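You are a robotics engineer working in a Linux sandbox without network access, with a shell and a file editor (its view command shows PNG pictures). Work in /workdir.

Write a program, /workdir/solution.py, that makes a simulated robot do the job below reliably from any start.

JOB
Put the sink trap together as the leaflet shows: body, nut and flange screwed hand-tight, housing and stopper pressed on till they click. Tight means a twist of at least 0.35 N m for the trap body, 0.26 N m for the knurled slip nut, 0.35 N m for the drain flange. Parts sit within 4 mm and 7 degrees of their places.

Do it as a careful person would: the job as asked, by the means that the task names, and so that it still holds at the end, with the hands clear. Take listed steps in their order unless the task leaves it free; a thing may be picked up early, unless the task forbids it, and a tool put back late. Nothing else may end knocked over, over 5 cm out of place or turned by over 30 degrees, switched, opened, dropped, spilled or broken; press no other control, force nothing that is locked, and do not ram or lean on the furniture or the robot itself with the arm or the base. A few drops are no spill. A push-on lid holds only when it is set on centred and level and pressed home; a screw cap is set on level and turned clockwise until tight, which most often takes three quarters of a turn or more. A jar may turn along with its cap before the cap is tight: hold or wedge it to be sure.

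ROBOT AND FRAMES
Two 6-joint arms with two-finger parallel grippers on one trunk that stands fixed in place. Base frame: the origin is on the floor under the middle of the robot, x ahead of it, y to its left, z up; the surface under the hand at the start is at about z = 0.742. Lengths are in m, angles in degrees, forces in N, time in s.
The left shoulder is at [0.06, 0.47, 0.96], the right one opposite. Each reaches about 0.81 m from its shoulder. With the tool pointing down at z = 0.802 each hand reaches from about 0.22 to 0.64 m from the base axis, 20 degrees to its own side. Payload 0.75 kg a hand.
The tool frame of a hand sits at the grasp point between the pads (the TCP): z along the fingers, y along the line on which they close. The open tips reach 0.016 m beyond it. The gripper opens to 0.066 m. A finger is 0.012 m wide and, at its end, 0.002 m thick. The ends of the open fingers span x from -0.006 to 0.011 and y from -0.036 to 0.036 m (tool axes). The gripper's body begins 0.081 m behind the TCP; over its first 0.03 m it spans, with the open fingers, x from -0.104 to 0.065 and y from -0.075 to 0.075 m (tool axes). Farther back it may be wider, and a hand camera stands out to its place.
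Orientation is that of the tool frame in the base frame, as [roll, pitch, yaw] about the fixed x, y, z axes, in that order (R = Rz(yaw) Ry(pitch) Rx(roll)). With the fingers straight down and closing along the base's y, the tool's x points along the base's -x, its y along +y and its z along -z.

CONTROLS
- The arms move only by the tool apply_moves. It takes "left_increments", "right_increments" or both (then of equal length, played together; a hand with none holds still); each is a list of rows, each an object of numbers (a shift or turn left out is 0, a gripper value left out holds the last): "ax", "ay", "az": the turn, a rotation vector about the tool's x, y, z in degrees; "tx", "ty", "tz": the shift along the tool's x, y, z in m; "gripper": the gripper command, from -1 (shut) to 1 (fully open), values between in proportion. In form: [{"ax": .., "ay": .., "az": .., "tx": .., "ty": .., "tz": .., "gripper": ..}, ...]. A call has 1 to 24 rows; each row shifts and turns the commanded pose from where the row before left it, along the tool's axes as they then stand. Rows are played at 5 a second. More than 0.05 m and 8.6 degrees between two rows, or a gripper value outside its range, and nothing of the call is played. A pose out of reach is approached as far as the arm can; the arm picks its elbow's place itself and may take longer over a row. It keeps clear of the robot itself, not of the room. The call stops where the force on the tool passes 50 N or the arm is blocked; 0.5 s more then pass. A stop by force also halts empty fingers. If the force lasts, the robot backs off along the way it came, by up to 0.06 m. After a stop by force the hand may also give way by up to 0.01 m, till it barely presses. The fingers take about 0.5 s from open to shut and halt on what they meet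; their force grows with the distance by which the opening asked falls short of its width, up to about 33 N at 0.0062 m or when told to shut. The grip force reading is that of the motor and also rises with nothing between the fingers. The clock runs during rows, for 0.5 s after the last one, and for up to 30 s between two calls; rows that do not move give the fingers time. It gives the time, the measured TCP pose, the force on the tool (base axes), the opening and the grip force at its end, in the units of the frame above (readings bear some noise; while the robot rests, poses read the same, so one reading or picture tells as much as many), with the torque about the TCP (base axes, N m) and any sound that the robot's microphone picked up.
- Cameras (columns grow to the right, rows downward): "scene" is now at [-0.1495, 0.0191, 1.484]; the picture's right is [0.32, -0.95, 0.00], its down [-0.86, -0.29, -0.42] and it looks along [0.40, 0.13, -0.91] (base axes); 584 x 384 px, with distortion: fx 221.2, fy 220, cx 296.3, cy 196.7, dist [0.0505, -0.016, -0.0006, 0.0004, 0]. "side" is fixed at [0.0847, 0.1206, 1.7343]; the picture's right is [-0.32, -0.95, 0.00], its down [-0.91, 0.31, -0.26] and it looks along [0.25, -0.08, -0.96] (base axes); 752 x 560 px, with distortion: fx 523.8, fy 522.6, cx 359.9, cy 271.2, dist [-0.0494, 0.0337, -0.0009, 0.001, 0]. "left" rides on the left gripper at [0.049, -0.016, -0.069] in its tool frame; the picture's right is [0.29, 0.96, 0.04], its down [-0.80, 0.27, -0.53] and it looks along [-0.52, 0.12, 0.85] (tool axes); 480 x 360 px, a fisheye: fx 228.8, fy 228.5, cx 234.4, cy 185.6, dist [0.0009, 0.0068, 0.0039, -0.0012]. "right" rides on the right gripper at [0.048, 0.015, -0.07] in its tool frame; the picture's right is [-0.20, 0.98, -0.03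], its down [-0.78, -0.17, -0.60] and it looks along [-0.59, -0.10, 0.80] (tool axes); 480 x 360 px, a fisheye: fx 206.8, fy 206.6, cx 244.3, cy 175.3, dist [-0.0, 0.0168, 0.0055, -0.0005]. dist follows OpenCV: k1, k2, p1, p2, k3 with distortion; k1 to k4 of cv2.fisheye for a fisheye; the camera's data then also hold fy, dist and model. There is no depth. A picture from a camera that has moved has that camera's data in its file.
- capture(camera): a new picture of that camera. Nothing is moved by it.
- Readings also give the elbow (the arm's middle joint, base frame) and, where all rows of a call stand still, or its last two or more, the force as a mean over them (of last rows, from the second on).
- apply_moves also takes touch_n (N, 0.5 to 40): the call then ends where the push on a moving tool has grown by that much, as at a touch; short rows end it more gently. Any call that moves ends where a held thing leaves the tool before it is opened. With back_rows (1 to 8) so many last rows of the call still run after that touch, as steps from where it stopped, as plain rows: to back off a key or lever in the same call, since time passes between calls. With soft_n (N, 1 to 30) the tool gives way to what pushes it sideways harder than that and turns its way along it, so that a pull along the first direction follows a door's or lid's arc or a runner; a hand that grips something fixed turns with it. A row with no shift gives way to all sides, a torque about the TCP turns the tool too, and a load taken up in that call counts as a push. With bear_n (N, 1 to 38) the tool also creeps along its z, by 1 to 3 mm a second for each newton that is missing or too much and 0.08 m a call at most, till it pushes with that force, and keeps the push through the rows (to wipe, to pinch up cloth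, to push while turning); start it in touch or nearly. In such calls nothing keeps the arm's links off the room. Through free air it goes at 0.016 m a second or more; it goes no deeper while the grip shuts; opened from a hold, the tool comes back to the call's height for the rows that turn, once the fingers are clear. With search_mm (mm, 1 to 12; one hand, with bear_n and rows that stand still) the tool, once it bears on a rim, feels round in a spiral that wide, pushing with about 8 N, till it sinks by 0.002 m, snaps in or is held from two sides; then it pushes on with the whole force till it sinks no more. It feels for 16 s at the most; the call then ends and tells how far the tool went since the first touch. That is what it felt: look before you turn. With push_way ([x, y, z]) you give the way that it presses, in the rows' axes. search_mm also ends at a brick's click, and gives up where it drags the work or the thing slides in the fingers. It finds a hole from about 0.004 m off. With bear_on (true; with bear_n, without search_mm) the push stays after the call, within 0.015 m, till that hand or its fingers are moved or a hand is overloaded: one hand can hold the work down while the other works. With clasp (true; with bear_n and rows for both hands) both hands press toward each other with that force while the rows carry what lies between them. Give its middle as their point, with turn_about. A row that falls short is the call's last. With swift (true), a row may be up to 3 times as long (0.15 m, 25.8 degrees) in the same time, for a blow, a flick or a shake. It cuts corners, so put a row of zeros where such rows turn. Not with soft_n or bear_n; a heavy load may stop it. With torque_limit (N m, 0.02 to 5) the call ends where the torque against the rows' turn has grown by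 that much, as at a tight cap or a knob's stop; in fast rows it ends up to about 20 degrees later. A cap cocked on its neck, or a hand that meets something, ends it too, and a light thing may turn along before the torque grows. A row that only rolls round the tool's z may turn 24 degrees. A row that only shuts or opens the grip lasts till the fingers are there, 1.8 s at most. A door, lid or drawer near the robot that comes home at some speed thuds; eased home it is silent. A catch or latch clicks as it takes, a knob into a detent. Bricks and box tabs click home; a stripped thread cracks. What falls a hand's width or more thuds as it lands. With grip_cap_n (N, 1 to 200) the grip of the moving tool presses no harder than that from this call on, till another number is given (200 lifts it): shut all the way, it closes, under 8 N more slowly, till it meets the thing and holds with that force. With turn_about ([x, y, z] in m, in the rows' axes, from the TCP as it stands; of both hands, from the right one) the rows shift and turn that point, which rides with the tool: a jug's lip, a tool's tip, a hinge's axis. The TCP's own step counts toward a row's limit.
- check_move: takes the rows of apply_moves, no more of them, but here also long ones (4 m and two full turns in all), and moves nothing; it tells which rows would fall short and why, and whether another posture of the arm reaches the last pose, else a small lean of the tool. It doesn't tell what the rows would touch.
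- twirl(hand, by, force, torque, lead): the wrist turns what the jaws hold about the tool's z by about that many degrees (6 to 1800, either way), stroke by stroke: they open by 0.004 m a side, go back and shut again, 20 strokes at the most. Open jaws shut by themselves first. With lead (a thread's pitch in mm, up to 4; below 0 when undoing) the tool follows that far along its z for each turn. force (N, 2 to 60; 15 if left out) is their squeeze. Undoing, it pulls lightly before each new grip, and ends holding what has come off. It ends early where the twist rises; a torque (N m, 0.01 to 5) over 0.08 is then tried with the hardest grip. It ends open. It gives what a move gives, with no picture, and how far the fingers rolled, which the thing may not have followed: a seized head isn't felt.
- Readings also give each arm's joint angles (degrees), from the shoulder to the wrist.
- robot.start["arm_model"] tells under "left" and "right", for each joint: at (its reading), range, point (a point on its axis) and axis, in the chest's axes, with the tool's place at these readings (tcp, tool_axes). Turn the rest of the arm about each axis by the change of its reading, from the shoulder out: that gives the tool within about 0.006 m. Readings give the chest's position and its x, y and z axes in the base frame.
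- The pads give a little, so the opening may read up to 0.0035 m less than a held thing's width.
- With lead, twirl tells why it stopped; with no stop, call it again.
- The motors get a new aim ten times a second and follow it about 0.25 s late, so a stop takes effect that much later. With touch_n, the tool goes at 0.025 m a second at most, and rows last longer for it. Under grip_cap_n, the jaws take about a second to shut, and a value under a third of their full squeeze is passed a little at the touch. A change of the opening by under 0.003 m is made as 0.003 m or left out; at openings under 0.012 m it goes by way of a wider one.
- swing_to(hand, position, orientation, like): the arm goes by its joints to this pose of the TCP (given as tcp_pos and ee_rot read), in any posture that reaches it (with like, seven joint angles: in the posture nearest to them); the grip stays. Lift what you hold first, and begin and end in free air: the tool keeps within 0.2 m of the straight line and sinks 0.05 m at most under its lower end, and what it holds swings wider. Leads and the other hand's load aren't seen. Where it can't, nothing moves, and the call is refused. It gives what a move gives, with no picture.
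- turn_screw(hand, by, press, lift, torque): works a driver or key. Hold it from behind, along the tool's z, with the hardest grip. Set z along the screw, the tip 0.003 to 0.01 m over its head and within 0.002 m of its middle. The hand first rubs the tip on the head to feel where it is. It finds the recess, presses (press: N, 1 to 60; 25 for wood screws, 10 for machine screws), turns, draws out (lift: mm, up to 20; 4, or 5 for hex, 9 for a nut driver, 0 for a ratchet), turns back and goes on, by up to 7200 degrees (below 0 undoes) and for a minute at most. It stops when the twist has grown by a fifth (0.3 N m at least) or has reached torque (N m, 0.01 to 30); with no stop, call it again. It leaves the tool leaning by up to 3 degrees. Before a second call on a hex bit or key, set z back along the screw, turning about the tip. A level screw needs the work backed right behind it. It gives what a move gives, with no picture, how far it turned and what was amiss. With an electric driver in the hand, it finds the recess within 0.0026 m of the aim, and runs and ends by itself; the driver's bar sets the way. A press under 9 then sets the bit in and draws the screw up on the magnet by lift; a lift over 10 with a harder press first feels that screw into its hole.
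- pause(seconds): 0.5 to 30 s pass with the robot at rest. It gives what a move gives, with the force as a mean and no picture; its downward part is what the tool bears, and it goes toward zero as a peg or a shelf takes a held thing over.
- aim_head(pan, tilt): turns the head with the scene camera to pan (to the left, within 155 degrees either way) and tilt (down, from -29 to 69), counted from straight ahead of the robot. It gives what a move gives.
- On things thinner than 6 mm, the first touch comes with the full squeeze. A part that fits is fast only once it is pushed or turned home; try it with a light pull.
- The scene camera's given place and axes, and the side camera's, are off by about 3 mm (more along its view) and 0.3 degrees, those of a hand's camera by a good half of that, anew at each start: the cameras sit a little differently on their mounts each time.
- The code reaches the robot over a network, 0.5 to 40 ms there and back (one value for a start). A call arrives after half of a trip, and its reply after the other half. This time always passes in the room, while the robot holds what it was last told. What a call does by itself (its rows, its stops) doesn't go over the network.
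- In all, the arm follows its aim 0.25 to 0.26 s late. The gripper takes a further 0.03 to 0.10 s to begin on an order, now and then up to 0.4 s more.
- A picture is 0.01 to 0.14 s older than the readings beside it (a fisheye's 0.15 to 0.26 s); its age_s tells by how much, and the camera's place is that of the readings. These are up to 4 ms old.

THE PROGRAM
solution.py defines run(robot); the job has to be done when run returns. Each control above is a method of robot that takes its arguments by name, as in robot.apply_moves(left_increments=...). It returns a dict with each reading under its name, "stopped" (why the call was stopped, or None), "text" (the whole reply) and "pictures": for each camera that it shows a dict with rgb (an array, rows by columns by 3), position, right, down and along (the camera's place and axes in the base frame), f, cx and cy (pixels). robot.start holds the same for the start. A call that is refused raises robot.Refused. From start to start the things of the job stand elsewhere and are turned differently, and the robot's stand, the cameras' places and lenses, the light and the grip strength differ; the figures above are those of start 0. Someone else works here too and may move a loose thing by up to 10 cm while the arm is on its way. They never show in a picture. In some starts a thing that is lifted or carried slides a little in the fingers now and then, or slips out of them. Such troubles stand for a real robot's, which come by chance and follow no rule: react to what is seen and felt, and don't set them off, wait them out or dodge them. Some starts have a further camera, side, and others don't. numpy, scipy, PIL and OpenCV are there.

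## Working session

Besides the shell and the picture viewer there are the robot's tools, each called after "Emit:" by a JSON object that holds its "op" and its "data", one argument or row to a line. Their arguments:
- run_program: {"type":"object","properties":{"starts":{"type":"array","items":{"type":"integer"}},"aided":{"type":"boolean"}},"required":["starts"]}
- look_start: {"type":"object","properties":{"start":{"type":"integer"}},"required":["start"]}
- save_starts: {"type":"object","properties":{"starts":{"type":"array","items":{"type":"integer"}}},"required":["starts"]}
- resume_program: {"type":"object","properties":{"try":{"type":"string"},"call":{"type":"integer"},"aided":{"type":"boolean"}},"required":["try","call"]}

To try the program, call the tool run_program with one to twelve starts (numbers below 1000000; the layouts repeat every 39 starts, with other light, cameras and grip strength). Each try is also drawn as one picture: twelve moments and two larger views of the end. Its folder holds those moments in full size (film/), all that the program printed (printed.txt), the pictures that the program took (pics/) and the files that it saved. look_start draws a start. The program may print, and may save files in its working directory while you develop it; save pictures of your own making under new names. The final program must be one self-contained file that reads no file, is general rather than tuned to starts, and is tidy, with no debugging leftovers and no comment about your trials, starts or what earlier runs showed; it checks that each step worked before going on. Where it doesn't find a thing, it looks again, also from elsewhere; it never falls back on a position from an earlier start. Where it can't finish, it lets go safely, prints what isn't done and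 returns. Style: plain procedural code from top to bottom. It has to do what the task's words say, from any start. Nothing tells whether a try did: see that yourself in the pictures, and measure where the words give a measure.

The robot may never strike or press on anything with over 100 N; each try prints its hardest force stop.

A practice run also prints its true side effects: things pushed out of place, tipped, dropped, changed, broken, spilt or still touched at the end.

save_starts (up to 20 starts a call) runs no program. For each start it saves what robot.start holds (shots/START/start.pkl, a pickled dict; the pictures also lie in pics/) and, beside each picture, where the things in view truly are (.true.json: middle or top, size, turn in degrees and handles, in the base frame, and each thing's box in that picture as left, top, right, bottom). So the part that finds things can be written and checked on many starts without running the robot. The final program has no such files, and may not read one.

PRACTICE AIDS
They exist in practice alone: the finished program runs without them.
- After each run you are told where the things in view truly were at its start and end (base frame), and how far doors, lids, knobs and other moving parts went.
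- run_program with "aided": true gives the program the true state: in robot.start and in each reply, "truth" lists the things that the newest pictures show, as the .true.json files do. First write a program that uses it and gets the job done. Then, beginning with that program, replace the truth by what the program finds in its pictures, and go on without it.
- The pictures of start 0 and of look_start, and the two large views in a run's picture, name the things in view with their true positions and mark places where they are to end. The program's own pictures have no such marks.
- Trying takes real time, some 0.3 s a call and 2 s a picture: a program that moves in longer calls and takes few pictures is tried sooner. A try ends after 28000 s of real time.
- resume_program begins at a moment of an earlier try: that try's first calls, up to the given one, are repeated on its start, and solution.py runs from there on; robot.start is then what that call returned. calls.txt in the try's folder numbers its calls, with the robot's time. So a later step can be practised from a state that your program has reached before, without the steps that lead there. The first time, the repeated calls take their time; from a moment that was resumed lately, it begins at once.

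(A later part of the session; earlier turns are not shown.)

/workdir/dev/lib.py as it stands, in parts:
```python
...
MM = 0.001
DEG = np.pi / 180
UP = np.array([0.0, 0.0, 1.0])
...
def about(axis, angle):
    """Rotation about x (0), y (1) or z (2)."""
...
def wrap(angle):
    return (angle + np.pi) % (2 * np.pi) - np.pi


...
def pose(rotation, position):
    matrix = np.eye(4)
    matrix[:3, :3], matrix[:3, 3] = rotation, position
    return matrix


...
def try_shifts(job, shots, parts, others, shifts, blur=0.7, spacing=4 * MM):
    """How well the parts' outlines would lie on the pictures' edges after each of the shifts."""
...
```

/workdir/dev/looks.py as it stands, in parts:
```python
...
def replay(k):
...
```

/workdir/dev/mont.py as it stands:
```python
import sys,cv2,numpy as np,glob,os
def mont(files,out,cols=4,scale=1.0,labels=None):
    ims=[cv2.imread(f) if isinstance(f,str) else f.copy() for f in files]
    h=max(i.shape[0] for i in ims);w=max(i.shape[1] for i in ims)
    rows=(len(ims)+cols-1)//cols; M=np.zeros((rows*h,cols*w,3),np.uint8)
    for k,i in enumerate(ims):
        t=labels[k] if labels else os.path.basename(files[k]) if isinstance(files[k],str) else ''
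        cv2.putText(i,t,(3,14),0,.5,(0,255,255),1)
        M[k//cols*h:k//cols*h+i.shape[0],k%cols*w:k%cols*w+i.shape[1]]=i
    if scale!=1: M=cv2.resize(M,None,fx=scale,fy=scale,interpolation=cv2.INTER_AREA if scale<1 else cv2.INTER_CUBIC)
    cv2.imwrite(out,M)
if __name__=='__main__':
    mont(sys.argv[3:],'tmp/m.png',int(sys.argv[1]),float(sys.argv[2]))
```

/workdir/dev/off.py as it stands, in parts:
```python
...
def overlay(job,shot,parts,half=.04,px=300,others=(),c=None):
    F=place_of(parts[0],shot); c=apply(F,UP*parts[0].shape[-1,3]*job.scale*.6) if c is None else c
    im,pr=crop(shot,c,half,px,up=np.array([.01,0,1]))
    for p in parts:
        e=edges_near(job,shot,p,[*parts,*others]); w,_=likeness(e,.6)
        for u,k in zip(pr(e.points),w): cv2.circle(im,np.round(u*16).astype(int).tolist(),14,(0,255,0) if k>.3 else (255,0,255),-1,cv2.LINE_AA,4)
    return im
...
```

```bash
cd /workdir && cat src/75_grasp.py src/80_build.py
```

```text
# ---------------------------------------------------------------- taking parts

# Height of the fingertips above the underside of a part that is carried, in mm at the nominal size.
GRIP_AT = dict(cup=22, strainer=43, gasket=0, body=45.5, pipe=55, washer=1.5, nut=3, housing=19, seal=2,
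               flange=13, stopper=16)


def grip_width(job, part):
    if part.name in RINGS:
        return (part.shape[0, 1] - part.shape[0, 0]) * job.scale
    return 2 * job.scale * part.shape[part.shape[:, 3] > GRIP_AT[part.name] * MM, 1].max()


def grip_opening(job, part):
    return min(grip_width(job, part) + 14 * MM, OPEN)


def grip_pose(job, arm, part, frame, yaw, lean):
    """Tool pose that takes a part, standing at this frame, round its middle or, if a ring, by its wall."""
    rotation = turn_onto(UP, frame[:3, 2]) @ leaning(yaw, lean)
    point = apply(frame, (GRIP_AT[part.name] * MM * job.scale + 4 * MM * np.sin(lean)) * UP)
    if part.name in RINGS:
        point = point - np.sign(arm.mount[1, 3]) * rotation[:, 1] * part.shape[0, :2].mean() * job.scale
        return pose(rotation, point - rotation @ (TIP + [3 * MM * np.sin(lean), 0, 0]))
    return pose(rotation, point - rotation @ (TIP + [8 * MM * np.sin(lean) - 1 * MM, 0, 0]))


def strain_of(arm, tool):
    """How awkward a pose is for the arm: near the end of its reach, or with the forearm twisted."""
    q = solve(arm, tool)
    if q is None:
        return np.inf
    spare = arm.upper + arm.fore - length(chain(arm, q)[2][3] - arm.shoulder)
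    return (0.025 / spare) ** 2 + q[3] ** 2 + 0.03 * q[5] ** 2 + (0.3 / q[4]) ** 2


def easiest(job, arm, poses, gap, skip):
    """The cost and the number of the pose that the arm takes most easily and with most room."""
    best = (np.inf, 0)
    strains = [max(strain_of(arm, tool), strain_of(arm, shifted(tool, 30 * MM * UP))) for tool in poses]
    for k in np.argsort(strains):
        if strains[k] >= best[0]:
            break
        room = min(clearance(job, arm, shifted(poses[k], z * UP), gap, skip) for z in (0, 30 * MM))
        if room > 2 * MM:
            best = min(best, (strains[k] + (12 * MM / room) ** 2, k))
    return best


def plan_grasp(job, part, target):
    """Choose the arm, the hand's lean and its headings for taking a part and for setting it at the target."""
    options, yaws, gap = [], np.arange(24) * 15 * DEG, grip_opening(job, part)
    for arm in job.arms:
        for lean in np.array([0, 10, 20, 30, 40, 50]) * DEG:
            (take, one), (put, two) = (
                easiest(job, arm, [grip_pose(job, arm, part, frame, yaw, lean) for yaw in yaws], gap, skip)
                for frame, skip in ((part.frame, [part.name]), (target, [part.name] + job.built)))
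            options.append(Record(cost=take + 1.5 * put + 2 * lean ** 2, arm=arm, lean=lean, yaw=yaws[one], then=yaws[two]))
    grasp = min(options, key=lambda option: option.cost)
    if np.isinf(grasp.cost):
        raise RuntimeError("no hand can take the %s to its place" % part.name)
    return grasp


def shut_on(job, arm, part):
    set_fingers(job, arm, 0)
    width = grip_width(job, part)
    trace(job, arm, "shut", width)
    if not max(width - 4.5 * MM, 0.4 * MM) < arm.gap < width + 2.5 * MM:
        raise RuntimeError("the fingers didn't shut on the %s" % part.name)


def take(job, part, grasp):
    arm = grasp.arm
    trace(job, arm, "===== take " + part.name + " " + arm.name, grasp.lean / DEG, grasp.yaw / DEG, grasp.then / DEG, grasp.cost)
    park(job, other_arm(job, arm))
    above = ((part.shape[-1, 3] - GRIP_AT[part.name] * MM) * job.scale + 2 * MM) * UP
    goal = grip_pose(job, arm, part, part.frame, grasp.yaw, grasp.lean)
    set_fingers(job, arm, max(grip_opening(job, part), 40 * MM))
    travel(job, arm, shifted(goal, above + run_up(arm, goal)))
    if refit(job, [snap(job, arm)], [part], wide=8 * MM) < FOUND:
        raise RuntimeError("the %s doesn't show where it was" % part.name)
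    goal = grip_pose(job, arm, part, part.frame, grasp.yaw, grasp.lean)
    set_fingers(job, arm, grip_opening(job, part))
    line_up(job, arm, shifted(goal, above), 2 * MM)
    if feed(job, arm, goal) > 4 * MM:
        raise RuntimeError("the fingers didn't get round the %s" % part.name)
    shut_on(job, arm, part)
    part.frame, part.hand, arm.holds = inverse(tool_pose(arm)) @ part.frame, arm, part
    rise(job, arm, 25 * MM)
    check_load(job, arm, [snap(job, arm)])


def let_go(job, arm, gap):
    part = arm.holds
    part.frame, part.hand, arm.holds = place_of(part), None, None
    set_fingers(job, arm, gap)


def carry_pose(arm, target, yaw):
    """Tool pose that brings the held part to a target frame, with the hand toward a heading."""
    frame, rotation = arm.holds.frame, leaning(yaw, 0)
    rotation = turn_onto(rotation @ frame[:3, 2], target[:3, 2]) @ rotation
    return pose(rotation, target[:3, 3] - rotation @ frame[:3, 3])


def set_down(job, arm, place, yaw):
    """Stand the held part on the board."""
    part, goal = arm.holds, carry_pose(arm, pose(np.eye(3), place), yaw)
    travel(job, arm, shifted(goal, 4 * MM * UP + run_up(arm, goal)))
    line_up(job, arm, shifted(goal, 4 * MM * UP), 5 * MM)
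    feed(job, arm, shifted(goal, -8 * MM * UP), 2)
    let_go(job, arm, grip_opening(job, part))
    part.frame = pose(np.eye(3), [*part.frame[:2, 3], job.board])
    rise(job, arm, top_of(job, part)[2] - apply(tool_pose(arm), TIP)[2] + 20 * MM)


def board_places(job, part):
    """Places on the board, the room round each, and a cost for those near the outermost parts."""
    places = job.board_outline.mean(0) + lattice((0.2, 0.3, 0), 5 * MM)
    inside = np.array([cv2.pointPolygonTest(np.float32(job.board_outline[:, :2]), p[:2], True) for p in places])
    taken = job.rails + [other.frame[:3, 3] for other in job.parts.values() if other is not part]
    room = np.min([length((places - spot)[:, :2]) for spot in taken], 0)
    good = (inside > 0) & (room > 62 * MM)
    return places[good], (6 * MM / (inside[good] + 2 * MM)) ** 2 + (30 * MM / (room[good] - 55 * MM)) ** 2


def move_cup(job):
    """Stand the cup where one hand can work on the trap from straight above and the other reaches it too."""
    cup = job.parts["cup"]
    places, cost = board_places(job, cup)
    reach = np.array([length((places - arm.shoulder)[:, :2]) for arm in job.arms])
    for span, limit, ease in zip(np.sort(reach, 0), (0.555, 0.75), (0.025, 0.08)):
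        cost += (ease / np.maximum(limit - span, 1e-4)) ** 2
    best = cost.argmin()
    job.worker = job.arms[reach[:, best].argmin()]
    grasp = plan_grasp(job, cup, pose(np.eye(3), places[best]))
    take(job, cup, grasp)
    set_down(job, grasp.arm, places[best], grasp.then)
    job.built = ["cup"]


# ---------------------------------------------------------------- putting the trap together

# The leaflet's steps: the part that each one goes on, and the height of its underside above the cup's,
# in mm at the nominal size, when it is just set on and when it is home.
STEPS = dict(
    strainer=Record(on="cup", rest=7.7, home=7.7), gasket=Record(on="cup", rest=39.7, home=39.7),
    body=Record(on="cup", rest=49.2, home=42.6, twist=0.35), pipe=Record(on="body", rest=67.2, home=67.2),
    washer=Record(on="pipe", rest=98.8, home=98.8), nut=Record(on="pipe", rest=96.8, home=90.9, twist=0.26),
    housing=Record(on="pipe", rest=128.8, home=127.8), seal=Record(on="housing", rest=160.8, home=160.8),
    flange=Record(on="housing", rest=159.6, home=153.6, twist=0.35),
    stopper=Record(on="flange", rest=161.9, home=160.9))
STROKE = 155 * DEG
PITCH = 2.0
RUNS_FREE = 920 * DEG


def top_of_trap(job):
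    return max((top_of(job, job.parts[name]) for name in job.built), key=lambda top: top[2])


def put_at(job, part, height):
    part.frame = pose(np.eye(3), on_axis(job, height))


def clear_trap(job, arm):
    rise(job, arm, max(top_of_trap(job)[2] - apply(tool_pose(arm), TIP)[2], 0) + 24 * MM)


def entry_pose(job, arm, yaw, nudge):
    """Tool pose that has the held part just over the rim that it goes on. A ring dips its free side over
    the rim, since the finger inside it can go no deeper."""
    part = arm.holds
    rim = top_of(job, job.parts[STEPS[part.name].on]) + nudge
    if part.name not in RINGS:
        return carry_pose(arm, pose(np.eye(3), rim + 3 * MM * UP), yaw)
    free_side = np.sign(part.frame[1, 3]) * leaning(yaw, 0)[:, 1]
    tool = carry_pose(arm, pose(turn_onto(UP, UP + 0.14 * free_side), rim + 0.5 * MM * free_side), yaw)
    lowest = apply(tool, TIP)[2] - 4.5 * MM * abs(tool[2, 0])
    return shifted(tool, (rim[2] - lowest + 10 * MM) * UP)


def set_on(job, part):
    """Bring a part to the trap and lower it until it rests; try again a little aside if it lands on the rim."""
    step = STEPS[part.name]
    base = job.parts[step.on]
    grasp = plan_grasp(job, part, pose(np.eye(3), top_of(job, base)))
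    arm, job.heard = grasp.arm, ""
    take(job, part, grasp)
    depth = 10 * MM if part.name in RINGS else top_of(job, base)[2] - on_axis(job, step.rest)[2] + 3 * MM
    for x, y in ((0, 0), (0, 0), (1, 0), (-1, 0), (0, 1), (0, -1)):
        nudge = about(2, grasp.then) @ [x, y, 0] * 1.5 * MM
        shots = two_views(job, arm, [base])
        check_load(job, arm, shots)
        check_trap(job, shots, base)
        entry = entry_pose(job, arm, grasp.then, nudge)
        travel(job, arm, shifted(entry, run_up(arm, entry)))
        for _ in range(3):
            line_up(job, arm, entry)
            check_load(job, arm, [snap(job, arm)])
            entry = entry_pose(job, arm, grasp.then, nudge)
            if length(miss_of(arm, entry)[:2]) < 1.4 * MM:
                break
        left = feed(job, arm, shifted(entry, -(depth + 2 * MM) * UP), 1.5 if part.name in RINGS else 4) - 2 * MM
        trace(job, arm, "rests", left / MM)
        if left < (1.8 if part.name == "body" else 4) * MM:
            let_go(job, arm, 13 * MM if part.name in RINGS else grip_opening(job, part))
            put_at(job, part, step.rest)
            part.heading = grasp.then
            job.built.append(part.name)
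            return clear_trap(job, arm)
        straight(job, arm, shifted(entry, 22 * MM * UP))
    raise RuntimeError("the %s doesn't go on the %s" % (part.name, base.name))


def upright_pose(arm, point, angle, off=0.0):
    """The hand straight above a point, with its wrist rolled to an angle and the fingertips at the point."""
    rotation = leaning(outward(arm, point) - angle - arm.errors[5], 0)
    return pose(rotation, point - rotation @ [off, 0, TIP[2]])


def look_down(job, part, high=0.2 * MM):
    """Hover over the trap and look at it from both sides of the hand's axis."""
    arm = job.worker
    set_fingers(job, arm, OPEN)
    above = upright_pose(arm, top_of_trap(job) + 2 * MM * UP, np.pi - STROKE)
    travel(job, arm, shifted(above, run_up(arm, above)))
    shots = [snap(job, arm)]
    roll(job, arm, -np.pi, 23 * DEG)
    check_trap(job, shots + [snap(job, arm)], part, high)


def reach_down(job, height, gap, off=0.0, angle=-STROKE):
    """Lower the fingertips along the trap to a height or a touch; returns the height that they are at."""
    arm = job.worker
    set_fingers(job, arm, gap)
    line_up(job, arm, upright_pose(arm, top_of_trap(job) + 2 * MM * UP, angle, off), 1.3 * MM)
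    feed(job, arm, upright_pose(arm, on_axis(job, height), angle, off))
    trace(job, arm, "reached", height)
    return height_of(job, apply(tool_pose(arm), TIP))


def bear(job, arm, force):
    """Press straight down from where the hand is, with no push to the side."""
    q = true_angles(arm)
    arm.side = np.eye(6)[1] * (force > 0)
    aim = q + lead(arm, q) + pressing(arm, q, force)
    drive(job, arm, [(arm.aim + aim) / 2, aim], rest=2)
    trace(job, arm, "bear", force)


def seat_ring(job, ring):
    """Push a ring down its neck with both fingertips until it is felt in its seat. A cocked ring gives way
    only at its high side, which is most often where the fingers held it."""
    arm, step = job.worker, STEPS[ring.name]
    neck = job.parts[step.on]
    top = step.home + SHAPES[ring.name][0][3]
    gap = (neck.shape[-1, 1] + ring.shape[0, 1]) * job.scale - 1 * MM
    for aside in np.array([0, 60, 120, 30, 90, 150]) * DEG:
        angle = (outward(arm, top_of_trap(job)) - ring.heading + aside + STROKE) % np.pi - STROKE
        look_down(job, neck)
        roll(job, arm, angle + STROKE, 23 * DEG)
        felt = reach_down(job, top - 4, gap, TIP[0], angle)
        trace(job, arm, "ring felt", felt - top)
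        clear_trap(job, arm)
        if abs(felt - top) < 2:
            return
    raise RuntimeError("the %s isn't felt in its seat" % ring.name)


def press_home(job, part):
    """Press on the housing's shoulder or the stopper's cap, harder and harder, until it clicks."""
    arm, step = job.worker, STEPS[part.name]
    look_down(job, part)
    if part.name == "housing":
        face, gap = step.rest + SHAPES["housing"][1][3], 2 * part.shape[-1, 1] * job.scale + 4 * MM
    else:
        face, gap = step.rest + SHAPES["stopper"][1][3], 14 * MM
    if abs(reach_down(job, face - 5, gap, TIP[0]) - face) > 3.5:
        raise RuntimeError("the %s isn't felt on the trap" % part.name)
    if part.name == "housing":
        set_fingers(job, arm, 0)
    for force in range(4, 44, 3):
        bear(job, arm, force)
        if arm.force[2] > 41 or "snap" in job.heard and force > 8:
            break
    bear(job, arm, 0)
    set_fingers(job, arm, gap + 6 * MM)
    clear_trap(job, arm)
    if "snap" not in job.heard:
        raise RuntimeError("the %s didn't click" % part.name)
    put_at(job, part, step.home)


def hold_pose(job, arm, part, back):
    """The hand round the cup or the housing from the side; at the housing it tips up to keep under the other one."""
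    height, lean = dict(cup=(17, 90), housing=(21, 100))[part.name]
    point = apply(part.frame, height * MM * job.scale * UP)
    rotation = leaning(outward(arm, point), lean * DEG)
    return pose(rotation, point - rotation @ [4 * MM, 0, 10 * MM] - back * heading(outward(arm, point)))


def hold(job, arm, part):
    """Take hold of a part of the trap from the side, so that it can't turn along."""
    set_fingers(job, arm, OPEN)
    travel(job, arm, hold_pose(job, arm, part, 130 * MM))
    shots = []
    for back in (80 * MM, 45 * MM):
        straight(job, arm, hold_pose(job, arm, part, back), free=True)
        shots.insert(0, snap(job, arm))
    check_trap(job, shots, part, 2 * MM)
    if feed(job, arm, hold_pose(job, arm, part, 0), 4, heading(outward(arm, top_of_trap(job)))) > 3 * MM:
        raise RuntimeError("the fingers didn't get round the %s" % part.name)
    shut_on(job, arm, part)
    bear(job, arm, 0)


def withdraw(job, arm):
    set_fingers(job, arm, OPEN)
    tool = tool_pose(arm)
    straight(job, arm, shifted(tool, -130 * MM * unit(tool[:3, 2] * [1, 1, 0])))


def run_down(job, part, force):
    """One stroke while the thread runs free, pressing lightly; it ends early where the twist rises."""
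    arm, start = job.worker, tool_pose(job.worker)
    bear(job, arm, force)
    while arm.read[5] < STROKE - 5 * DEG:
        roll(job, arm, min(45 * DEG, STROKE - arm.read[5]), 16 * DEG)
        trace(job, arm, "roll", arm.read[5] / DEG, (arm.aim - arm.read)[5] / DEG, tool_pose(arm)[:2, 3] / MM)
        if arm.moment[2] > 0.25 or length((tool_pose(arm) - start)[:2, 3]) > 9 * MM:
            break
    bear(job, arm, 0)


def tighten(job, part):
    """One stroke in small steps, which ends once the twist stays well over the one asked for."""
    arm, twists, wanted = job.worker, [0.0, 0.0], STEPS[part.name].twist
    while arm.read[5] < STROKE and min(twists[-2:]) < wanted + 0.2:
        roll(job, arm, (7 if twists[-1] < 0.2 else 2 if twists[-1] < wanted + 0.2 else 0.5) * DEG, 4 * DEG)
        twists.append(arm.moment[2])
        trace(job, arm, "tighten", arm.read[5] / DEG, (arm.aim - arm.read)[5] / DEG, other_arm(job, arm).moment[2])
    bear(job, arm, 0)
    return np.convolve(twists, [0.5, 0.5]).max() > wanted + 0.1


def tighten_in_air(job, part):
    """Lift the trap by the gripped part, high enough for the other hand to hold the cup, tighten the part,
    and stand the trap back on the board."""
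    arm, helper, cup = job.worker, other_arm(job, job.worker), job.parts["cup"]
    for lift in np.arange(65, 150, 10) * MM:
        if all(clearance(job, helper, shifted(hold_pose(job, helper, cup, back), lift * UP), OPEN, job.built) > 12 * MM
               for back in np.arange(0, 140, 10) * MM):
            break
    built, start = [job.parts[name] for name in job.built], tool_pose(arm)
    frames = [each.frame for each in built]
    rise(job, arm, lift)
    move_parts(built, tool_pose(arm) @ inverse(start))
    try:
        hold(job, helper, cup)
        return tighten(job, part)
    finally:
        withdraw(job, helper)
        down = upright_pose(arm, apply(start, TIP * UP), arm.read[5])
        line_up(job, arm, shifted(down, 4 * MM * UP), 4 * MM)
        feed(job, arm, shifted(down, -8 * MM * UP), 3)
        for each, frame in zip(built, frames):
            each.frame = frame


def screw(job, part):
    """Turn a part clockwise, stroke by stroke, until it is tight. The housing turns freely on the pipe,
    so the other hand holds it all along against the flange."""
    arm, helper, step, tight = job.worker, other_arm(job, job.worker), STEPS[part.name], False
    if part.name == "flange":
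        park(job, arm)
        hold(job, helper, job.parts["housing"])
    look_down(job, part, 1.5 * MM)
    for _ in range(7):
        height = height_of(job, part.frame[:3, 3])
        if reach_down(job, height + GRIP_AT[part.name], grip_opening(job, part)) > height + GRIP_AT[part.name] + 4:
            raise RuntimeError("the fingers didn't get round the %s" % part.name)
        shut_on(job, arm, part)
        if part.turned < RUNS_FREE or height > step.rest - 3:
            run_down(job, part, 3 if part.name == "flange" else 8)
        else:
            tight = tighten(job, part) if part.name == "flange" else tighten_in_air(job, part)
        set_fingers(job, arm, grip_opening(job, part))
        centre_trap(job, tool_pose(arm)[:3, 3])
        part.turned += arm.read[5] + STROKE
        put_at(job, part, max(height - PITCH * (arm.read[5] + STROKE) / (2 * np.pi), step.home))
        clear_trap(job, arm)
        look_down(job, part, 1.5 * MM)
        if tight:
            break
    if part.name == "flange":
        withdraw(job, helper)
    if not tight or height_of(job, part.frame[:3, 3]) > step.home + 2.5:
        raise RuntimeError("the %s isn't screwed home" % part.name)


FINISH = dict(gasket=seat_ring, body=screw, washer=seat_ring, nut=screw, housing=press_home, seal=seat_ring,
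              flange=screw, stopper=press_home)


def add_part(job, part):
    if part.name == "cup":
        return move_cup(job)
    if part.name not in job.built:
        set_on(job, part)
    if part.name in FINISH:
        park(job, other_arm(job, job.worker))
        FINISH[part.name](job, part)
```

```bash
cd /workdir && cat dev/harness.py dev/logger.py tmp/t1.py build.sh dev/ed.py
```

```text
LONG={'cup':'trap cup','strainer':'hair strainer','gasket':'black gasket','body':'trap body','pipe':'inlet pipe','washer':'blue slip washer','nut':'knurled slip nut','housing':'brass drain housing','seal':'red basin seal','flange':'drain flange','stopper':'pop-up stopper'}
SCALES=[.93,.948,1.056,.948,.927,.962,.945,.929,1.079,1.023,1.041,.931,.931,1.021,.948,1.072,1.079,1.021,.946,.999,1.033,.967,1.04,1.019,1.072,.931]
def true_part(truth,name,s):
    t=truth[LONG[name]]; c=np.array(t['centre'],float); y=(t['yaw']+90)*DEG
    if name=='body': c=c-10.2*MM*s*heading(y)
    c[2]-=SHAPES[name][-1][3]*MM*s/2
    return make_part(name,pose(about(2,y),c))
def tilt_of(F): return angle_between(F[:3,2],UP)/DEG
np.set_printoptions(precision=2,suppress=True,linewidth=220,sign=' ',floatmode='fixed')
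import pickle,copy,time
def checkpoint(job):
    r=job.robot; sh=getattr(job,'shots',None); job.robot=None; job.shots=None
    pickle.dump(job,open('state_%d.pkl'%r.n,'wb')); job.robot=r; job.shots=sh; print('checkpoint',r.n)
def restore(robot,run,n):
    job=pickle.load(open('/workdir/runs/%s/state_%d.pkl'%(run,n),'rb')); job.robot=Logged(robot); job.robot.n=n; job.heard=''
    for p in job.parts.values(): p.shape=np.array(SHAPES[p.name])*MM
    return job
def near_views(shots,p,n=8):
    c=p.frame[:3,3]+UP*p.shape[-1,3]
    v=[s for s in shots if sample(clear_view(s),project(s,c[None]))[0]>0]
    return sorted(v,key=lambda s:length(camera_pose(s)[:3,3]-c))[:n]
def parts_from_truth(job,shots,truth):
    job.scale=truth['inlet pipe']['size'][2]/.075
    off=np.zeros(3)
    for it in range(3):
        job.parts={}; d=[]
        for n in SHAPES:
            p=true_part(truth,n,job.scale); c=p.frame[:3,3].copy(); p.frame[:3,3]+=off
            fit_parts(job,near_views(shots,p),[p],doubt=(5,3,2)[it]*MM,tilt=(8 if truth[LONG[n]].get('tilt',0)>3 else .1)*DEG,size=.01 if it==1 and n in('seal','gasket') else 1e-5); job.parts[n]=p; d.append(p.frame[:3,3]-c)
        off=np.median(d,0)
    job.off=off; job.board=job.parts['seal'].frame[2,3]-7.5*MM
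def setup(robot):
    robot=Logged(robot); s=robot.start
    job=Record(robot=robot,heard='',arms=[make_arm(s,h) for h in('left','right')]); take_readings(job,s)
    for a in job.arms: swing(job,a,PARKED)
    shots=[x for a in job.arms for x in survey(job,a)]
    cal=calibrate(job,shots); parts_from_truth(job,shots,robot.truth); map_surroundings(job,cal.points); job.built=[]; print('scale',job.scale,'off',job.off/MM)
    checkpoint(job); return job
def state(job,arm,tag=''):
    T=tool_pose(arm); r=job.reply
    snd=[l for l in r['text'].split('\n') if 'ound' in l or 'click' in l or 'hear' in l]
    print(job.robot.n,tag,'tip',(apply(T,TIP)-[0,0,job.board])/MM,'gap %.1f gf %.1f'%(arm.gap/MM,r[arm.name+'_gripper_force']),'F',arm.force,'M',arm.moment,'dq',(arm.aim-arm.read)/DEG,r['stopped'] or '',*snd)
VERBOSE=[True]
def trace(job,arm,tag,*v):
    r=job.reply; snd=[l for l in r['text'].split('\n') if 'ound' in l or 'click' in l or 'hear' in l]
    if tag=='down': tag='  down want %.1f miss %s push %.1f'%(v[0]/MM,v[1]/MM,v[2])
    elif tag=='shut': tag='shut w %.1f'%(v[0]/MM)
    else: tag=tag+' '+' '.join(str(np.round(x,2)) for x in v)
    print(job.robot.n,tag,'| z %.1f'%((apply(tool_pose(arm),TIP)[2]-job.board)/MM/job.scale),'gap %.1f'%(arm.gap/MM),'F',arm.force,'Mz %.2f'%arm.moment[2],r['stopped'] or '',*snd,file=LOG(),flush=True)
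_log=[]
def LOG():
    if not _log: _log.append(open('trace.txt','w'))
    return _log[0]
def say(*a): print(*a,file=LOG(),flush=True)
def trace_fit(job,shots,parts,b,sc):
    a=place_of(parts[0],shots[0])
    say(job.robot.n,'fit',parts[0].name,'x%d'%len(parts),'held' if parts[0].hand else '','score %.2f'%sc,'moved',(a[:3,3]-b[:3,3])/MM,'tilt',a[:2,2]/DEG,'z %.1f'%((a[2,3]-job.board)/MM/job.scale),truth_note(job,parts[0],a))
    job.robot.note('look',errors=[x.errors for x in job.arms],scale=job.scale,fit=[p.name for p in parts],parts={p.name:(p.frame,p.hand and p.hand.name) for p in job.parts.values()},label=parts[0].name+' %.2f'%sc,count=len(shots))
def tell(job,*names):
    T=job.robot.truth; c=true_part(T,'cup',job.scale).frame[:3,3]
    for n in names:
        if LONG[n] in T: t=T[LONG[n]]; say('  true',n,(true_part(T,n,job.scale).frame[:3,3]-(c if n!='cup' else 0))/MM/(job.scale if n!='cup' else 1),'yaw',t['yaw'],'tilt',t.get('tilt'),'@',t['n'])
def truth_note(job,p,a):
    t=job.robot.truth.get(LONG[p.name])
    if not t or t['n']<job.robot.n-1 or not hasattr(job,'off'): return ''
    c=true_part(job.robot.truth,p.name,job.scale).frame[:3,3]+UP*p.shape[-1,3]*job.scale/2
    return '| err %s ttilt %s yaw %s'%((apply(place_of(p),UP*p.shape[-1,3]*job.scale/2)-c-job.off)/MM,t.get('tilt'),t['yaw'])
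import pickle, time, numpy as np
class Logged:
    """Development proxy: appends every call and reply (without pixels) to log.pkl."""
    def __init__(self, robot):
        self._r=robot; self.start=robot.start; self.Refused=robot.Refused; self.n=0
        self._f=open('log.pkl','wb'); self.truth={}
        self._put('start',{},robot.start)
    def _put(self,name,k,r):
        for t in r.get('truth') or []: self.truth[t['name']]=dict(t,n=self.n)
        r=dict(r); r['pictures']={c:{a:b for a,b in p.items() if a!='rgb'} for c,p in r.get('pictures',{}).items()}
        pickle.dump((self.n,name,k,r),self._f); self._f.flush()
    def note(self,tag,**k):
        pickle.dump((self.n,'note:'+tag,k,{}),self._f); self._f.flush()
    def __getattr__(self,name):
        def call(**k):
            self.n+=1
            try: r=getattr(self._r,name)(**k)
            except self.Refused as e:
                self._put(name,k,{'refused':str(e)}); raise
            self._put(name,k,r); return r
        return call
def read(d):
    out=[]
    with open(d+'/log.pkl','rb') as f:
        while True:
            try: out.append(pickle.load(f))
            except EOFError: return out
def run(robot):
    job = setup(robot)
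    for name in SHAPES:
        t0 = job.reply['t']
        try:
            add_part(job, job.parts[name])
        except RuntimeError as e:
            print('FAILED', name, e, 'at call', job.robot.n); say('FAILED', name, e)
            snap(job, job.arms[0]); snap(job, job.arms[1]); tell(job, *SHAPES)
            return
        print(name, 'done in %.0f s' % (job.reply['t'] - t0)); tell(job, *job.built)
        checkpoint(job)
    for a in job.arms: park(job, a)
#!/bin/bash
# build.sh            -> final solution.py ; build.sh test.py -> solution.py with logger and a test's run()
cd /workdir
cat src/*.py > dev/lib.py; (echo "from lib import *"; cat dev/harness.py) > dev/harn.py
if [ -z "$1" ]; then cp dev/lib.py solution.py; else cat dev/lib.py dev/logger.py dev/harness.py "$@" > solution.py; fi
python3 -m py_compile solution.py
def sub(f,a,b):
    f='/workdir/'+f; s=open(f).read(); assert s.count(a)==1,(f,a,s.count(a)); open(f,'w').write(s.replace(a,b))
def between(f,a,z,b):
    f='/workdir/'+f; s=open(f).read(); i=s.index(a); j=s.index(z,i) if z else len(s); open(f,'w').write(s[:i]+b+s[j:])
```

```bash
cd /workdir && cat dev/off.py dev/looks.py tmp/v1.py py.sh; ls runs/033_start10 | head -30; ls runs/033_start10/pics | wc -l; grep -v ' down ' runs/033_start10/trace.txt | sed -n 60,175p | cut -c1-200
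```

```text
"""Offline helpers: load a run's log and pictures as the program had them."""
import sys,glob,pickle,json,time
sys.path.insert(0,'/workdir/dev')
from harn import *
from logger import read
from mont import mont
np.set_printoptions(precision=2,suppress=True,linewidth=220,sign=' ',floatmode='fixed')
def rundir(k):
    if isinstance(k,str) and "_" in k: return "/workdir/runs/%03d_start%s"%(int(k.split("_")[0]),k.split("_")[1])
    return glob.glob(f'/workdir/runs/{int(k):03d}_*')[0]
def load(k,job=None,limit=10**9):
    d=rundir(k); L=read(d); s=L[0][3]
    files=sorted((f for f in glob.glob(d+'/pics/*.png') if '/000_' not in f),key=lambda f:int(f.split('/')[-1].split('_')[0]))
    ncap=sum(x[1]=='capture' for x in L); files=files[len(files)-ncap:]
    if job is None: job=Record(arms=[make_arm(s,h) for h in('left','right')],truth={})
    shots=[];i=0; job.notes=[]; job.heard=''
    for n,name,kw,r in L:
        if name.startswith('note:'): job.notes.append((n,name[5:],kw,len(shots)))
        for t in r.get('truth') or []: job.truth.setdefault(t['name'],t)
        if 'left_tcp_pos' in r: take_readings(job,r)
        if name=='capture':
            c=kw['camera']; f=files[i]; i+=1; assert f.endswith(c+'.png')
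            if c not in('left','right'): continue
            if len(shots)>=limit: break
            r['pictures'][c]['rgb']=cv2.imread(f)[...,::-1]
            job.robot=Record(capture=lambda camera:r)
            sh=snap(job,job.arms[c=='right']); sh.n=n; sh.file=f; sh.truth={t['name']:t for t in r.get('truth') or []}; shots.append(sh)
    return job,shots
def crop(shot,c,half=.04,px=400,up=UP):
    """Pinhole view centred on point c; returns the picture and a projector."""
    C=camera_pose(shot); e=C[:3,3]; z=unit(c-e); x=unit(np.cross(z,up)); y=np.cross(z,x); d=length(c-e)
    g=(np.arange(px)-(px-1)/2)*2*half/px; a,b=np.meshgrid(g,g)
    uv=project(shot,c+a[...,None]*x+b[...,None]*y).astype('f4')
    im=cv2.remap(np.ascontiguousarray(shot.rgb[...,::-1]),uv,None,cv2.INTER_CUBIC)
    def pr(P):
        v=P-e; return np.stack([v@x,v@y],-1)/(v@z)[...,None]*d*px/2/half+(px-1)/2
    return im,pr
def loadcal(k):
    job,shots=load(k); e,reads,r=pickle.load(open(f'/workdir/tmp/cal_{k}.pkl','rb'))
    for a,x in zip(job.arms,e): a.errors=x
    for s,x in zip(shots,reads): s.reads[s.arm.name]=x
    job.cal=r; job.scale=SCALES[int(k.split('_')[1])]
    return job,shots
def overlay(job,shot,parts,half=.04,px=300,others=(),c=None):
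    F=place_of(parts[0],shot); c=apply(F,UP*parts[0].shape[-1,3]*job.scale*.6) if c is None else c
    im,pr=crop(shot,c,half,px,up=np.array([.01,0,1]))
    for p in parts:
        e=edges_near(job,shot,p,[*parts,*others]); w,_=likeness(e,.6)
        for u,k in zip(pr(e.points),w): cv2.circle(im,np.round(u*16).astype(int).tolist(),14,(0,255,0) if k>.3 else (255,0,255),-1,cv2.LINE_AA,4)
    return im
def views(shots,p,n=8):
    c=p.frame[:3,3]+UP*p.shape[-1,3]
    v=[s for s in shots if sample(clear_view(s),project(s,c[None]))[0]>0]
    return sorted(v,key=lambda s:length(camera_pose(s)[:3,3]-c))[:n]
"""looks.py RUN [first last]: overlay of every noted fit"""
from off import *
def replay(k):
    d=rundir(k); L=read(d); st=glob.glob(d+'/state_*.pkl') or glob.glob('/workdir/runs/*_'+d.split('_')[-1]+'/state_*.pkl')
    job=pickle.load(open(st[0],'rb')); job.truth={}
    job,shots=load(k,job)
    for n,tag,kw,i in job.notes:
        if tag!='look': continue
        for a,e in zip(job.arms,kw['errors']): a.errors=e
        job.scale=kw['scale']
        for nm,(F,h) in kw['parts'].items():
            job.parts[nm]=p=make_part(nm,F); p.hand=h and job.arms[h=='right']
        for k in range(kw.get('count',2 if kw['label'] in('target','held') else 1),0,-1): yield job,shots[i-k],kw,n
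if __name__=='__main__':
    a,b=(int(sys.argv[2]),int(sys.argv[3])) if len(sys.argv)>2 else (0,1e9); ims=[];lab=[]
    for job,sh,kw,n in replay(sys.argv[1]):
        if a<=n<=b: ims.append(overlay(job,sh,[job.parts[x] for x in kw['fit']],.055,320,list(job.parts.values()))); lab.append('%d %s'%(n,kw['label']))
    mont(ims,'/workdir/tmp/m.png',5,1,lab)
import sys,glob,cv2
from mont import mont
ims=[]
for d in sys.argv[2:]:
    fs=sorted(glob.glob('/workdir/runs/%s/pics/*.png'%d),key=lambda f:int(f.split('/')[-1].split('_')[0]))[-int(sys.argv[1]):]
    ims+=fs
mont(ims,'/workdir/tmp/m.png',4,1)
#!/bin/bash
PYTHONPATH=/workdir/dev:$PYTHONPATH python3 "$@"
calls.txt
film
film.png
log.pkl
pics
printed.txt
solution.py
state_124.pkl
state_176.pkl
state_244.pkl
state_467.pkl
state_523.pkl
state_88.pkl
trace.txt
148
312 roll 23.89 0.76 [ 349.34   52.53] | z 90.5 gap 40.1 F [  0.20   0.30  12.70] Mz 0.05 
313 roll 68.91 0.74 [ 348.83   52.94] | z 90.3 gap 40.1 F [ 3.00 -2.90 15.60] Mz 0.04 
314 roll 113.99 0.66 [ 348.81   53.18] | z 90.1 gap 40.1 F [ 1.30 -0.70 11.30] Mz 0.05 
315 roll 155.31 0.35 [ 349.23   52.99] | z 89.7 gap 40.1 F [ 0.70 -1.50 11.00] Mz 0.02 
316 bear 0 | z 89.8 gap 40.1 F [-1.13  0.91  0.52] Mz 0.00 
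324 fit body x1  score 0.43 moved [ 0.20  0.10  0.04] tilt [ 0.00 -0.00] z 45.3 | err [ 0.86 -0.91 -0.31] ttilt 0 yaw 4.0
324 fit body x1  score 0.42 moved [ 0.01 -0.01  0.16] tilt [ 0.00 -0.00] z 45.4 | err [ 0.87 -0.92 -0.15] ttilt 0 yaw 4.0
339 reached 91.7 | z 91.2 gap 56.0 F [ 0.50  1.40  2.10] Mz -0.02 
340 shut w 41.9 | z 90.3 gap 40.0 F [-1.40  2.77  1.71] Mz -0.02 
341 bear 8 | z 90.1 gap 40.0 F [ 1.69 -1.50 12.11] Mz 0.02 
342 roll -110.71 0.32 [ 349.92   53.93] | z 89.8 gap 40.0 F [ 0.00 -0.20 12.80] Mz 0.03 
343 roll -65.91 0.52 [ 350.03   53.53] | z 89.5 gap 39.9 F [-0.60 -0.40 10.00] Mz 0.04 
344 roll -20.95 0.56 [ 349.54   52.83] | z 89.3 gap 39.9 F [ 1.80 -2.30 10.20] Mz 0.07 
345 roll 24.2 0.4 [ 349.03   52.74] | z 88.8 gap 39.9 F [ 2.30 -4.40 14.50] Mz 0.04 
346 roll 68.96 0.64 [ 348.14   52.55] | z 88.7 gap 39.9 F [ 2.50 -4.20 14.40] Mz 0.03 
347 roll 113.92 0.69 [ 348.22   52.94] | z 88.4 gap 39.9 F [ 0.90 -1.40 10.40] Mz 0.05 
348 roll 155.28 0.42 [ 348.53   53.45] | z 87.8 gap 39.9 F [ 0.50 -1.00 11.80] Mz 0.08 
349 bear 0 | z 87.9 gap 39.9 F [ 1.81 -2.71  2.21] Mz -0.03 
357 fit body x1  score 0.41 moved [ 0.38 -0.21 -0.00] tilt [ 0.00 -0.00] z 43.7 | err [ 0.74 -1.08  0.05] ttilt 0 yaw 53.0
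357 fit body x1  score 0.41 moved [ 0.07 -0.03  0.01] tilt [ 0.00 -0.00] z 43.7 | err [ 0.81 -1.11  0.05] ttilt 0 yaw 53.0
372 reached 89.98 | z 87.8 gap 55.9 F [-0.50 -0.10  0.90] Mz -0.01 
373 shut w 41.9 | z 88.9 gap 39.0 F [ 0.28 -0.70  3.53] Mz -0.05 
374 bear 8 | z 88.0 gap 39.0 F [  0.27   1.36  15.26] Mz 0.01 
375 roll -110.81 0.43 [ 349.19   54.22] | z 87.8 gap 39.0 F [ 1.40 -1.40 17.10] Mz 0.08 
376 roll -66.01 0.63 [ 349.41   53.82] | z 87.7 gap 39.0 F [  0.60   0.90  13.80] Mz 0.02 
377 roll -20.79 0.41 [ 349.12   53.13] | z 87.5 gap 39.0 F [ 1.00 -2.10 11.40] Mz 0.02 
378 roll 24.17 0.46 [ 348.24   52.44] | z 87.2 gap 39.0 F [ 1.20 -2.10 11.40] Mz 0.09 
379 roll 69.18 0.44 [ 347.43   52.45] | z 86.6 gap 39.0 F [  0.50   0.20  13.10] Mz 0.06 
380 roll 114.29 0.34 [ 347.22   52.93] | z 86.2 gap 39.0 F [ 1.60 -2.60 12.20] Mz 0.11 
381 roll 154.79 0.55 [ 347.62   53.53] | z 86.2 gap 39.0 F [-0.20  1.40 12.30] Mz 0.06 
382 bear 0 | z 86.3 gap 39.0 F [-1.00  1.38  3.41] Mz -0.06 
390 fit body x2  score 0.39 moved [ 0.80 -0.25 -0.00] tilt [ 0.00  0.00] z 42.0 | err [ 0.42 -1.14  0.25] ttilt 0 yaw 104.0
390 fit body x1  score 0.40 moved [-0.10  0.00 -0.08] tilt [ 0.00 -0.00] z 41.9 | err [ 0.31 -1.14  0.17] ttilt 0 yaw 104.0
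412 reached 88.18 | z 88.0 gap 56.0 F [-0.50 -0.70  1.00] Mz -0.02 
413 shut w 41.9 | z 87.8 gap 40.1 F [-0.58  1.34  1.30] Mz -0.01 
421 fit body x2  score 0.47 moved [-1.69 -0.76  0.06] tilt [ 0.71 -1.11] z 113.7 | err [-0.59 -1.14 -0.72] ttilt 1 yaw 104.0
421 fit cup x1  score 0.38 moved [ 1.39  2.16  0.79] tilt [ 0.00 -0.00] z 71.8 | err [ 0.79  1.18  1.32] ttilt 1 yaw -98.0
431 shut w 56.5 | z 101.4 gap 55.4 F [-1.43 -2.64  3.03] Mz 0.01 
432 bear 0 | z 100.8 gap 55.0 F [-4.88 -6.11  8.76] Mz 0.10 
433 tighten -149.03 0.44 -0.06 | z 159.6 gap 40.1 F [  6.40  -2.20 -10.90] Mz 0.07 
434 tighten -142.23 0.64 -0.07 | z 159.6 gap 40.1 F [  6.70  -2.60 -12.30] Mz 0.04 
435 tighten -135.18 0.59 -0.09 | z 159.6 gap 40.1 F [  3.00   2.10 -13.70] Mz 0.08 
436 tighten -128.34 0.74 -0.08 | z 159.7 gap 40.1 F [  6.50  -2.10 -11.50] Mz 0.04 
437 tighten -120.91 0.31 -0.03 | z 159.9 gap 40.1 F [  5.80  -2.60 -10.90] Mz 0.02 
438 tighten -113.92 0.33 -0.04 | z 159.1 gap 40.1 F [  6.70  -5.00 -10.90] Mz 0.08 
439 tighten -107.1 0.51 -0.02 | z 158.8 gap 40.1 F [  6.30  -3.70 -11.90] Mz 0.05 
440 tighten -100.5 0.9 -0.16 | z 158.8 gap 40.1 F [  6.10  -3.50 -11.50] Mz 0.10 
441 tighten -93.63 1.04 -0.08 | z 158.9 gap 39.9 F [  5.50  -4.40 -10.40] Mz 0.12 
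442 tighten -87.63 2.04 -0.26 | z 159.1 gap 39.0 F [ 4.70 -4.60 -9.90] Mz 0.26 
443 tighten -86.32 2.73 -0.39 | z 159.2 gap 39.0 F [  5.10  -3.50 -10.50] Mz 0.39 
444 tighten -84.83 3.24 -0.36 | z 159.3 gap 39.0 F [ 5.10 -5.30 -9.10] Mz 0.47 
445 tighten -82.9 3.31 -0.5 | z 159.7 gap 39.0 F [  2.40   0.20 -13.40] Mz 0.52 
446 tighten -81.29 3.7 -0.53 | z 159.7 gap 39.2 F [ 5.70 -6.20 -8.40] Mz 0.60 
447 tighten -80.7 3.61 -0.53 | z 159.7 gap 39.3 F [  3.00  -3.10 -10.30] Mz 0.58 
448 bear 0 | z 158.6 gap 39.2 F [ 2.07 -2.92 -6.31] Mz 0.04 
467 fit body x2  score 0.38 moved [ 8.58  6.41 -0.05] tilt [ 0.00 -0.00] z 41.8 | err [ 1.22 -1.34  0.04] ttilt 0 yaw 42.0
467 fit body x1  score 0.39 moved [ 0.07 -0.02 -0.33] tilt [ 0.00  0.00] z 41.5 | err [ 1.29 -1.36 -0.30] ttilt 0 yaw 42.0
  true cup [ 362.00   60.00  743.79] yaw -109.0 tilt 0 @ 467
  true strainer [-1.91  0.96  8.86] yaw 84.0 tilt 0 @ 467
  true gasket [-0.96 -0.96 39.79] yaw 29.0 tilt 0 @ 467
  true body [-0.82  0.06 42.90] yaw 42.0 tilt 0 @ 467
467 ===== take pipe left 10.0 270.0 300.0 0.69 | z 128.3 gap 66.0 F [ 3.50 -5.60 -0.50] Mz 0.05 
473 fit pipe x1  score 0.38 moved [ 0.79 -0.00 -0.01] tilt [ 0.01  0.01] z -0.4 | err [ 0.93 -0.29  0.88] ttilt 0 yaw 126.0
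492 shut w 33.5 | z 55.5 gap 32.2 F [-0.90  1.01  6.20] Mz 0.03 
494 fit pipe x1 held score 0.36 moved [-0.21 -0.77 -0.59] tilt [ 0.88 -0.16] z 19.3 | err [ 1.96 -1.09  0.48] ttilt 1 yaw 127.0
494 fit pipe x1 held score 0.39 moved [-0.63 -1.03 -1.23] tilt [ 1.34 -0.69] z 18.7 | err [ 1.86 -1.72 -0.16] ttilt 1 yaw 127.0
498 fit pipe x1 held score 0.53 moved [-0.19 -0.42 -0.31] tilt [-1.43  4.39] z 110.9 | err [ 2.22 -0.26  1.75] ttilt 35 yaw 167.0
498 fit pipe x1 held score 0.53 moved [-0.23 -0.45 -0.34] tilt [-1.38  4.39] z 110.9 | err [ 2.22 -0.30  1.74] ttilt 35 yaw 167.0
498 fit body x2  score 0.41 moved [ 0.80  1.33  0.15] tilt [ 0.00  0.00] z 41.6 | err [ 2.09 -0.03 -0.14] ttilt 0 yaw 42.0
498 fit body x1  score 0.45 moved [-0.15  0.03  0.16] tilt [ 0.00  0.00] z 41.8 | err [ 1.94  0.00  0.01] ttilt 0 yaw 42.0
508 fit pipe x1 held score 0.47 moved [ 0.08  0.25 -0.30] tilt [-0.01 -0.42] z 99.7 | err [ 2.93 -1.26  0.59] ttilt 1 yaw 157.0
508 fit pipe x1 held score 0.47 moved [ 0.10  0.33 -0.37] tilt [ 0.01 -0.53] z 99.6 | err [ 2.95 -1.26  0.53] ttilt 1 yaw 157.0
521 rests -1.17 | z 122.6 gap 32.2 F [-1.80  0.60  5.30] Mz 0.02 
  true cup [ 361.00   60.00  743.79] yaw -109.0 tilt 0 @ 523
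  true strainer [-0.96  0.96  8.86] yaw 84.0 tilt 0 @ 523
  true gasket [  0.00   0.00  39.79] yaw 29.0 tilt 0 @ 523
  true body [  0.14   0.06  42.90] yaw 42.0 tilt 0 @ 523
  true pipe [  0.96   0.96  66.84] yaw 157.0 tilt 0 @ 523
523 ===== take washer left 0.0 345.0 345.0 0.54 | z 162.5 gap 47.2 F [ 0.60 -0.40 -2.60] Mz -0.02 
528 fit washer x1  score 0.65 moved [-0.32  1.04 -0.04] tilt [ 0.00  0.00] z 6.7 | err [-1.12  0.37  0.11] ttilt 0 yaw 71.0
540 shut w 2.9 | z 8.1 gap 2.7 F [ 0.57 -0.46  2.96] Mz 0.03 
542 fit washer x1 held score 0.60 moved [ 0.86  1.27  0.13] tilt [ 0.97  0.42] z 28.2 | err [-0.63  1.04 -0.37] ttilt 0 yaw 71.0
542 fit washer x1 held score 0.61 moved [ 0.61  1.71  1.41] tilt [ 0.49 -0.47] z 29.4 | err [-0.91  1.43  0.91] ttilt 0 yaw 71.0
546 fit washer x1 held score 0.54 moved [-0.03  0.30  0.27] tilt [ 0.79 -1.13] z 156.2 | err [ 2.52  0.75  1.33] ttilt 45 yaw 32.0
546 fit washer x1 held score 0.55 moved [ 0.09  0.70  1.49] tilt [-0.68 -1.50] z 157.4 | err [ 2.09  1.76  1.98] ttilt 45 yaw 32.0
546 fit pipe x2  score 0.08 moved [ 8.19 -5.78 -0.02] tilt [ 0.00 -0.00] z 66.5 | err [ 171.27   71.29  802.87] ttilt 90 yaw -7.0
546 fit pipe x1  score 0.13 moved [ 0.00 -0.01 -0.01] tilt [ 0.00 -0.00] z 66.5 | err [ 171.28   71.28  802.85] ttilt 90 yaw -7.0
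FAILED washer the pipe doesn't show where it was
  true cup [428.00 533.00  -1.21] yaw 114.0 tilt 91 @ 548
  true strainer [19.11  8.60 -5.47] yaw -70.0 tilt 100 @ 548
  true gasket [ 13.38   7.64  24.50] yaw -64.0 tilt 91 @ 548
  true body [26.85 24.84 -4.87] yaw -68.0 tilt 91 @ 548
  true pipe [-217.83 -525.46   12.38] yaw -7.0 tilt 90 @ 548
  true washer [ -82.16 -504.44  880.93] yaw 32.0 tilt 45 @ 548
  true nut [-100.31 -546.47  711.56] yaw -94.0 tilt 0 @ 548
  true housing [ 157.64 -354.44  711.57] yaw -59.0 tilt 0 @ 548
  true seal [ -20.06 -271.33  719.92] yaw 93.0 tilt 0 @ 548
  true flange [ 172.92 -597.11  711.97] yaw -86.0 tilt 0 @ 548
  true stopper [ -74.52 -630.55  713.34] yaw -105.0 tilt 0 @ 548
```

```bash
cd /workdir && cat > tmp/o1.py <<'E'
from looks import *
def outlet_part(job, body, angle):
    frame = body.frame @ pose(about(2, angle) @ about(1, np.pi / 2), 28 * MM * job.scale * UP)
    return Record(name="outlet", shape=np.array([(11.5,15,25,47.5,0,0)])*MM, frame=frame, hand=None)
ims=[];lab=[]
for run in ('33_10','33_5','33_1'):
    seen={}
    for job,sh,kw,n in replay(run):
        if kw['fit']==['body'] and kw['count']==2 and job.parts['body'].hand is None and 'trap body' in sh.truth:
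            seen.setdefault(n,[]).append(sh)
            if len(seen[n])==2:
                b=job.parts['body']; A=np.arange(72)*5*DEG; t=time.time()
                sc=np.array([try_shifts(job,seen[n],[outlet_part(job,b,a)],[b],np.zeros((1,3)),1.0,2*MM)[0] for a in A])
                a=A[sc.argmax()]; far=abs(wrap(A-a))>30*DEG
                print(run,n,'found %.0f true %.0f'%(a/DEG,(sh.truth['trap body']['yaw']+90)%360),'score %.2f second %.2f'%(sc.max(),sc[far].max()),time.time()-t)
                for s in seen[n]:
                    ims.append(overlay(job,s,[b,outlet_part(job,b,(sh.truth['trap body']['yaw']+90)*DEG)],.06,260)); lab.append('%s %d'%(run,n))
mont(ims[:24],'/workdir/tmp/m.png',6,1,lab[:24])
E
./py.sh tmp/o1.py
```

```text
33_10 290 found 45 true 44 score 0.20 second 0.13 0.1490943431854248
33_10 324 found 95 true 94 score 0.33 second 0.13 0.1415252685546875
33_10 357 found 140 true 143 score 0.19 second 0.10 0.1401505470275879
33_10 390 found 195 true 194 score 0.18 second 0.11 0.1464378833770752
33_10 467 found 135 true 132 score 0.24 second 0.08 0.1482250690460205
33_10 498 found 135 true 132 score 0.27 second 0.09 0.1482715606689453
33_5 290 found 165 true 167 score 0.27 second 0.12 0.13679885864257812
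33_5 323 found 215 true 217 score 0.20 second 0.12 0.14145469665527344
33_5 355 found 265 true 267 score 0.28 second 0.13 0.1378321647644043
33_5 387 found 315 true 316 score 0.20 second 0.11 0.1336970329284668
33_5 466 found 170 true 167 score 0.15 second 0.03 0.13634920120239258
33_1 298 found 295 true 295 score 0.26 second 0.13 0.13158464431762695
33_1 331 found 345 true 344 score 0.21 second 0.12 0.13091802597045898
33_1 364 found 30 true 30 score 0.28 second 0.11 0.13229727745056152
33_1 396 found 90 true 87 score 0.23 second 0.11 0.1358959674835205
33_1 501 found 135 true 135 score 0.26 second 0.12 0.13539457321166992
```

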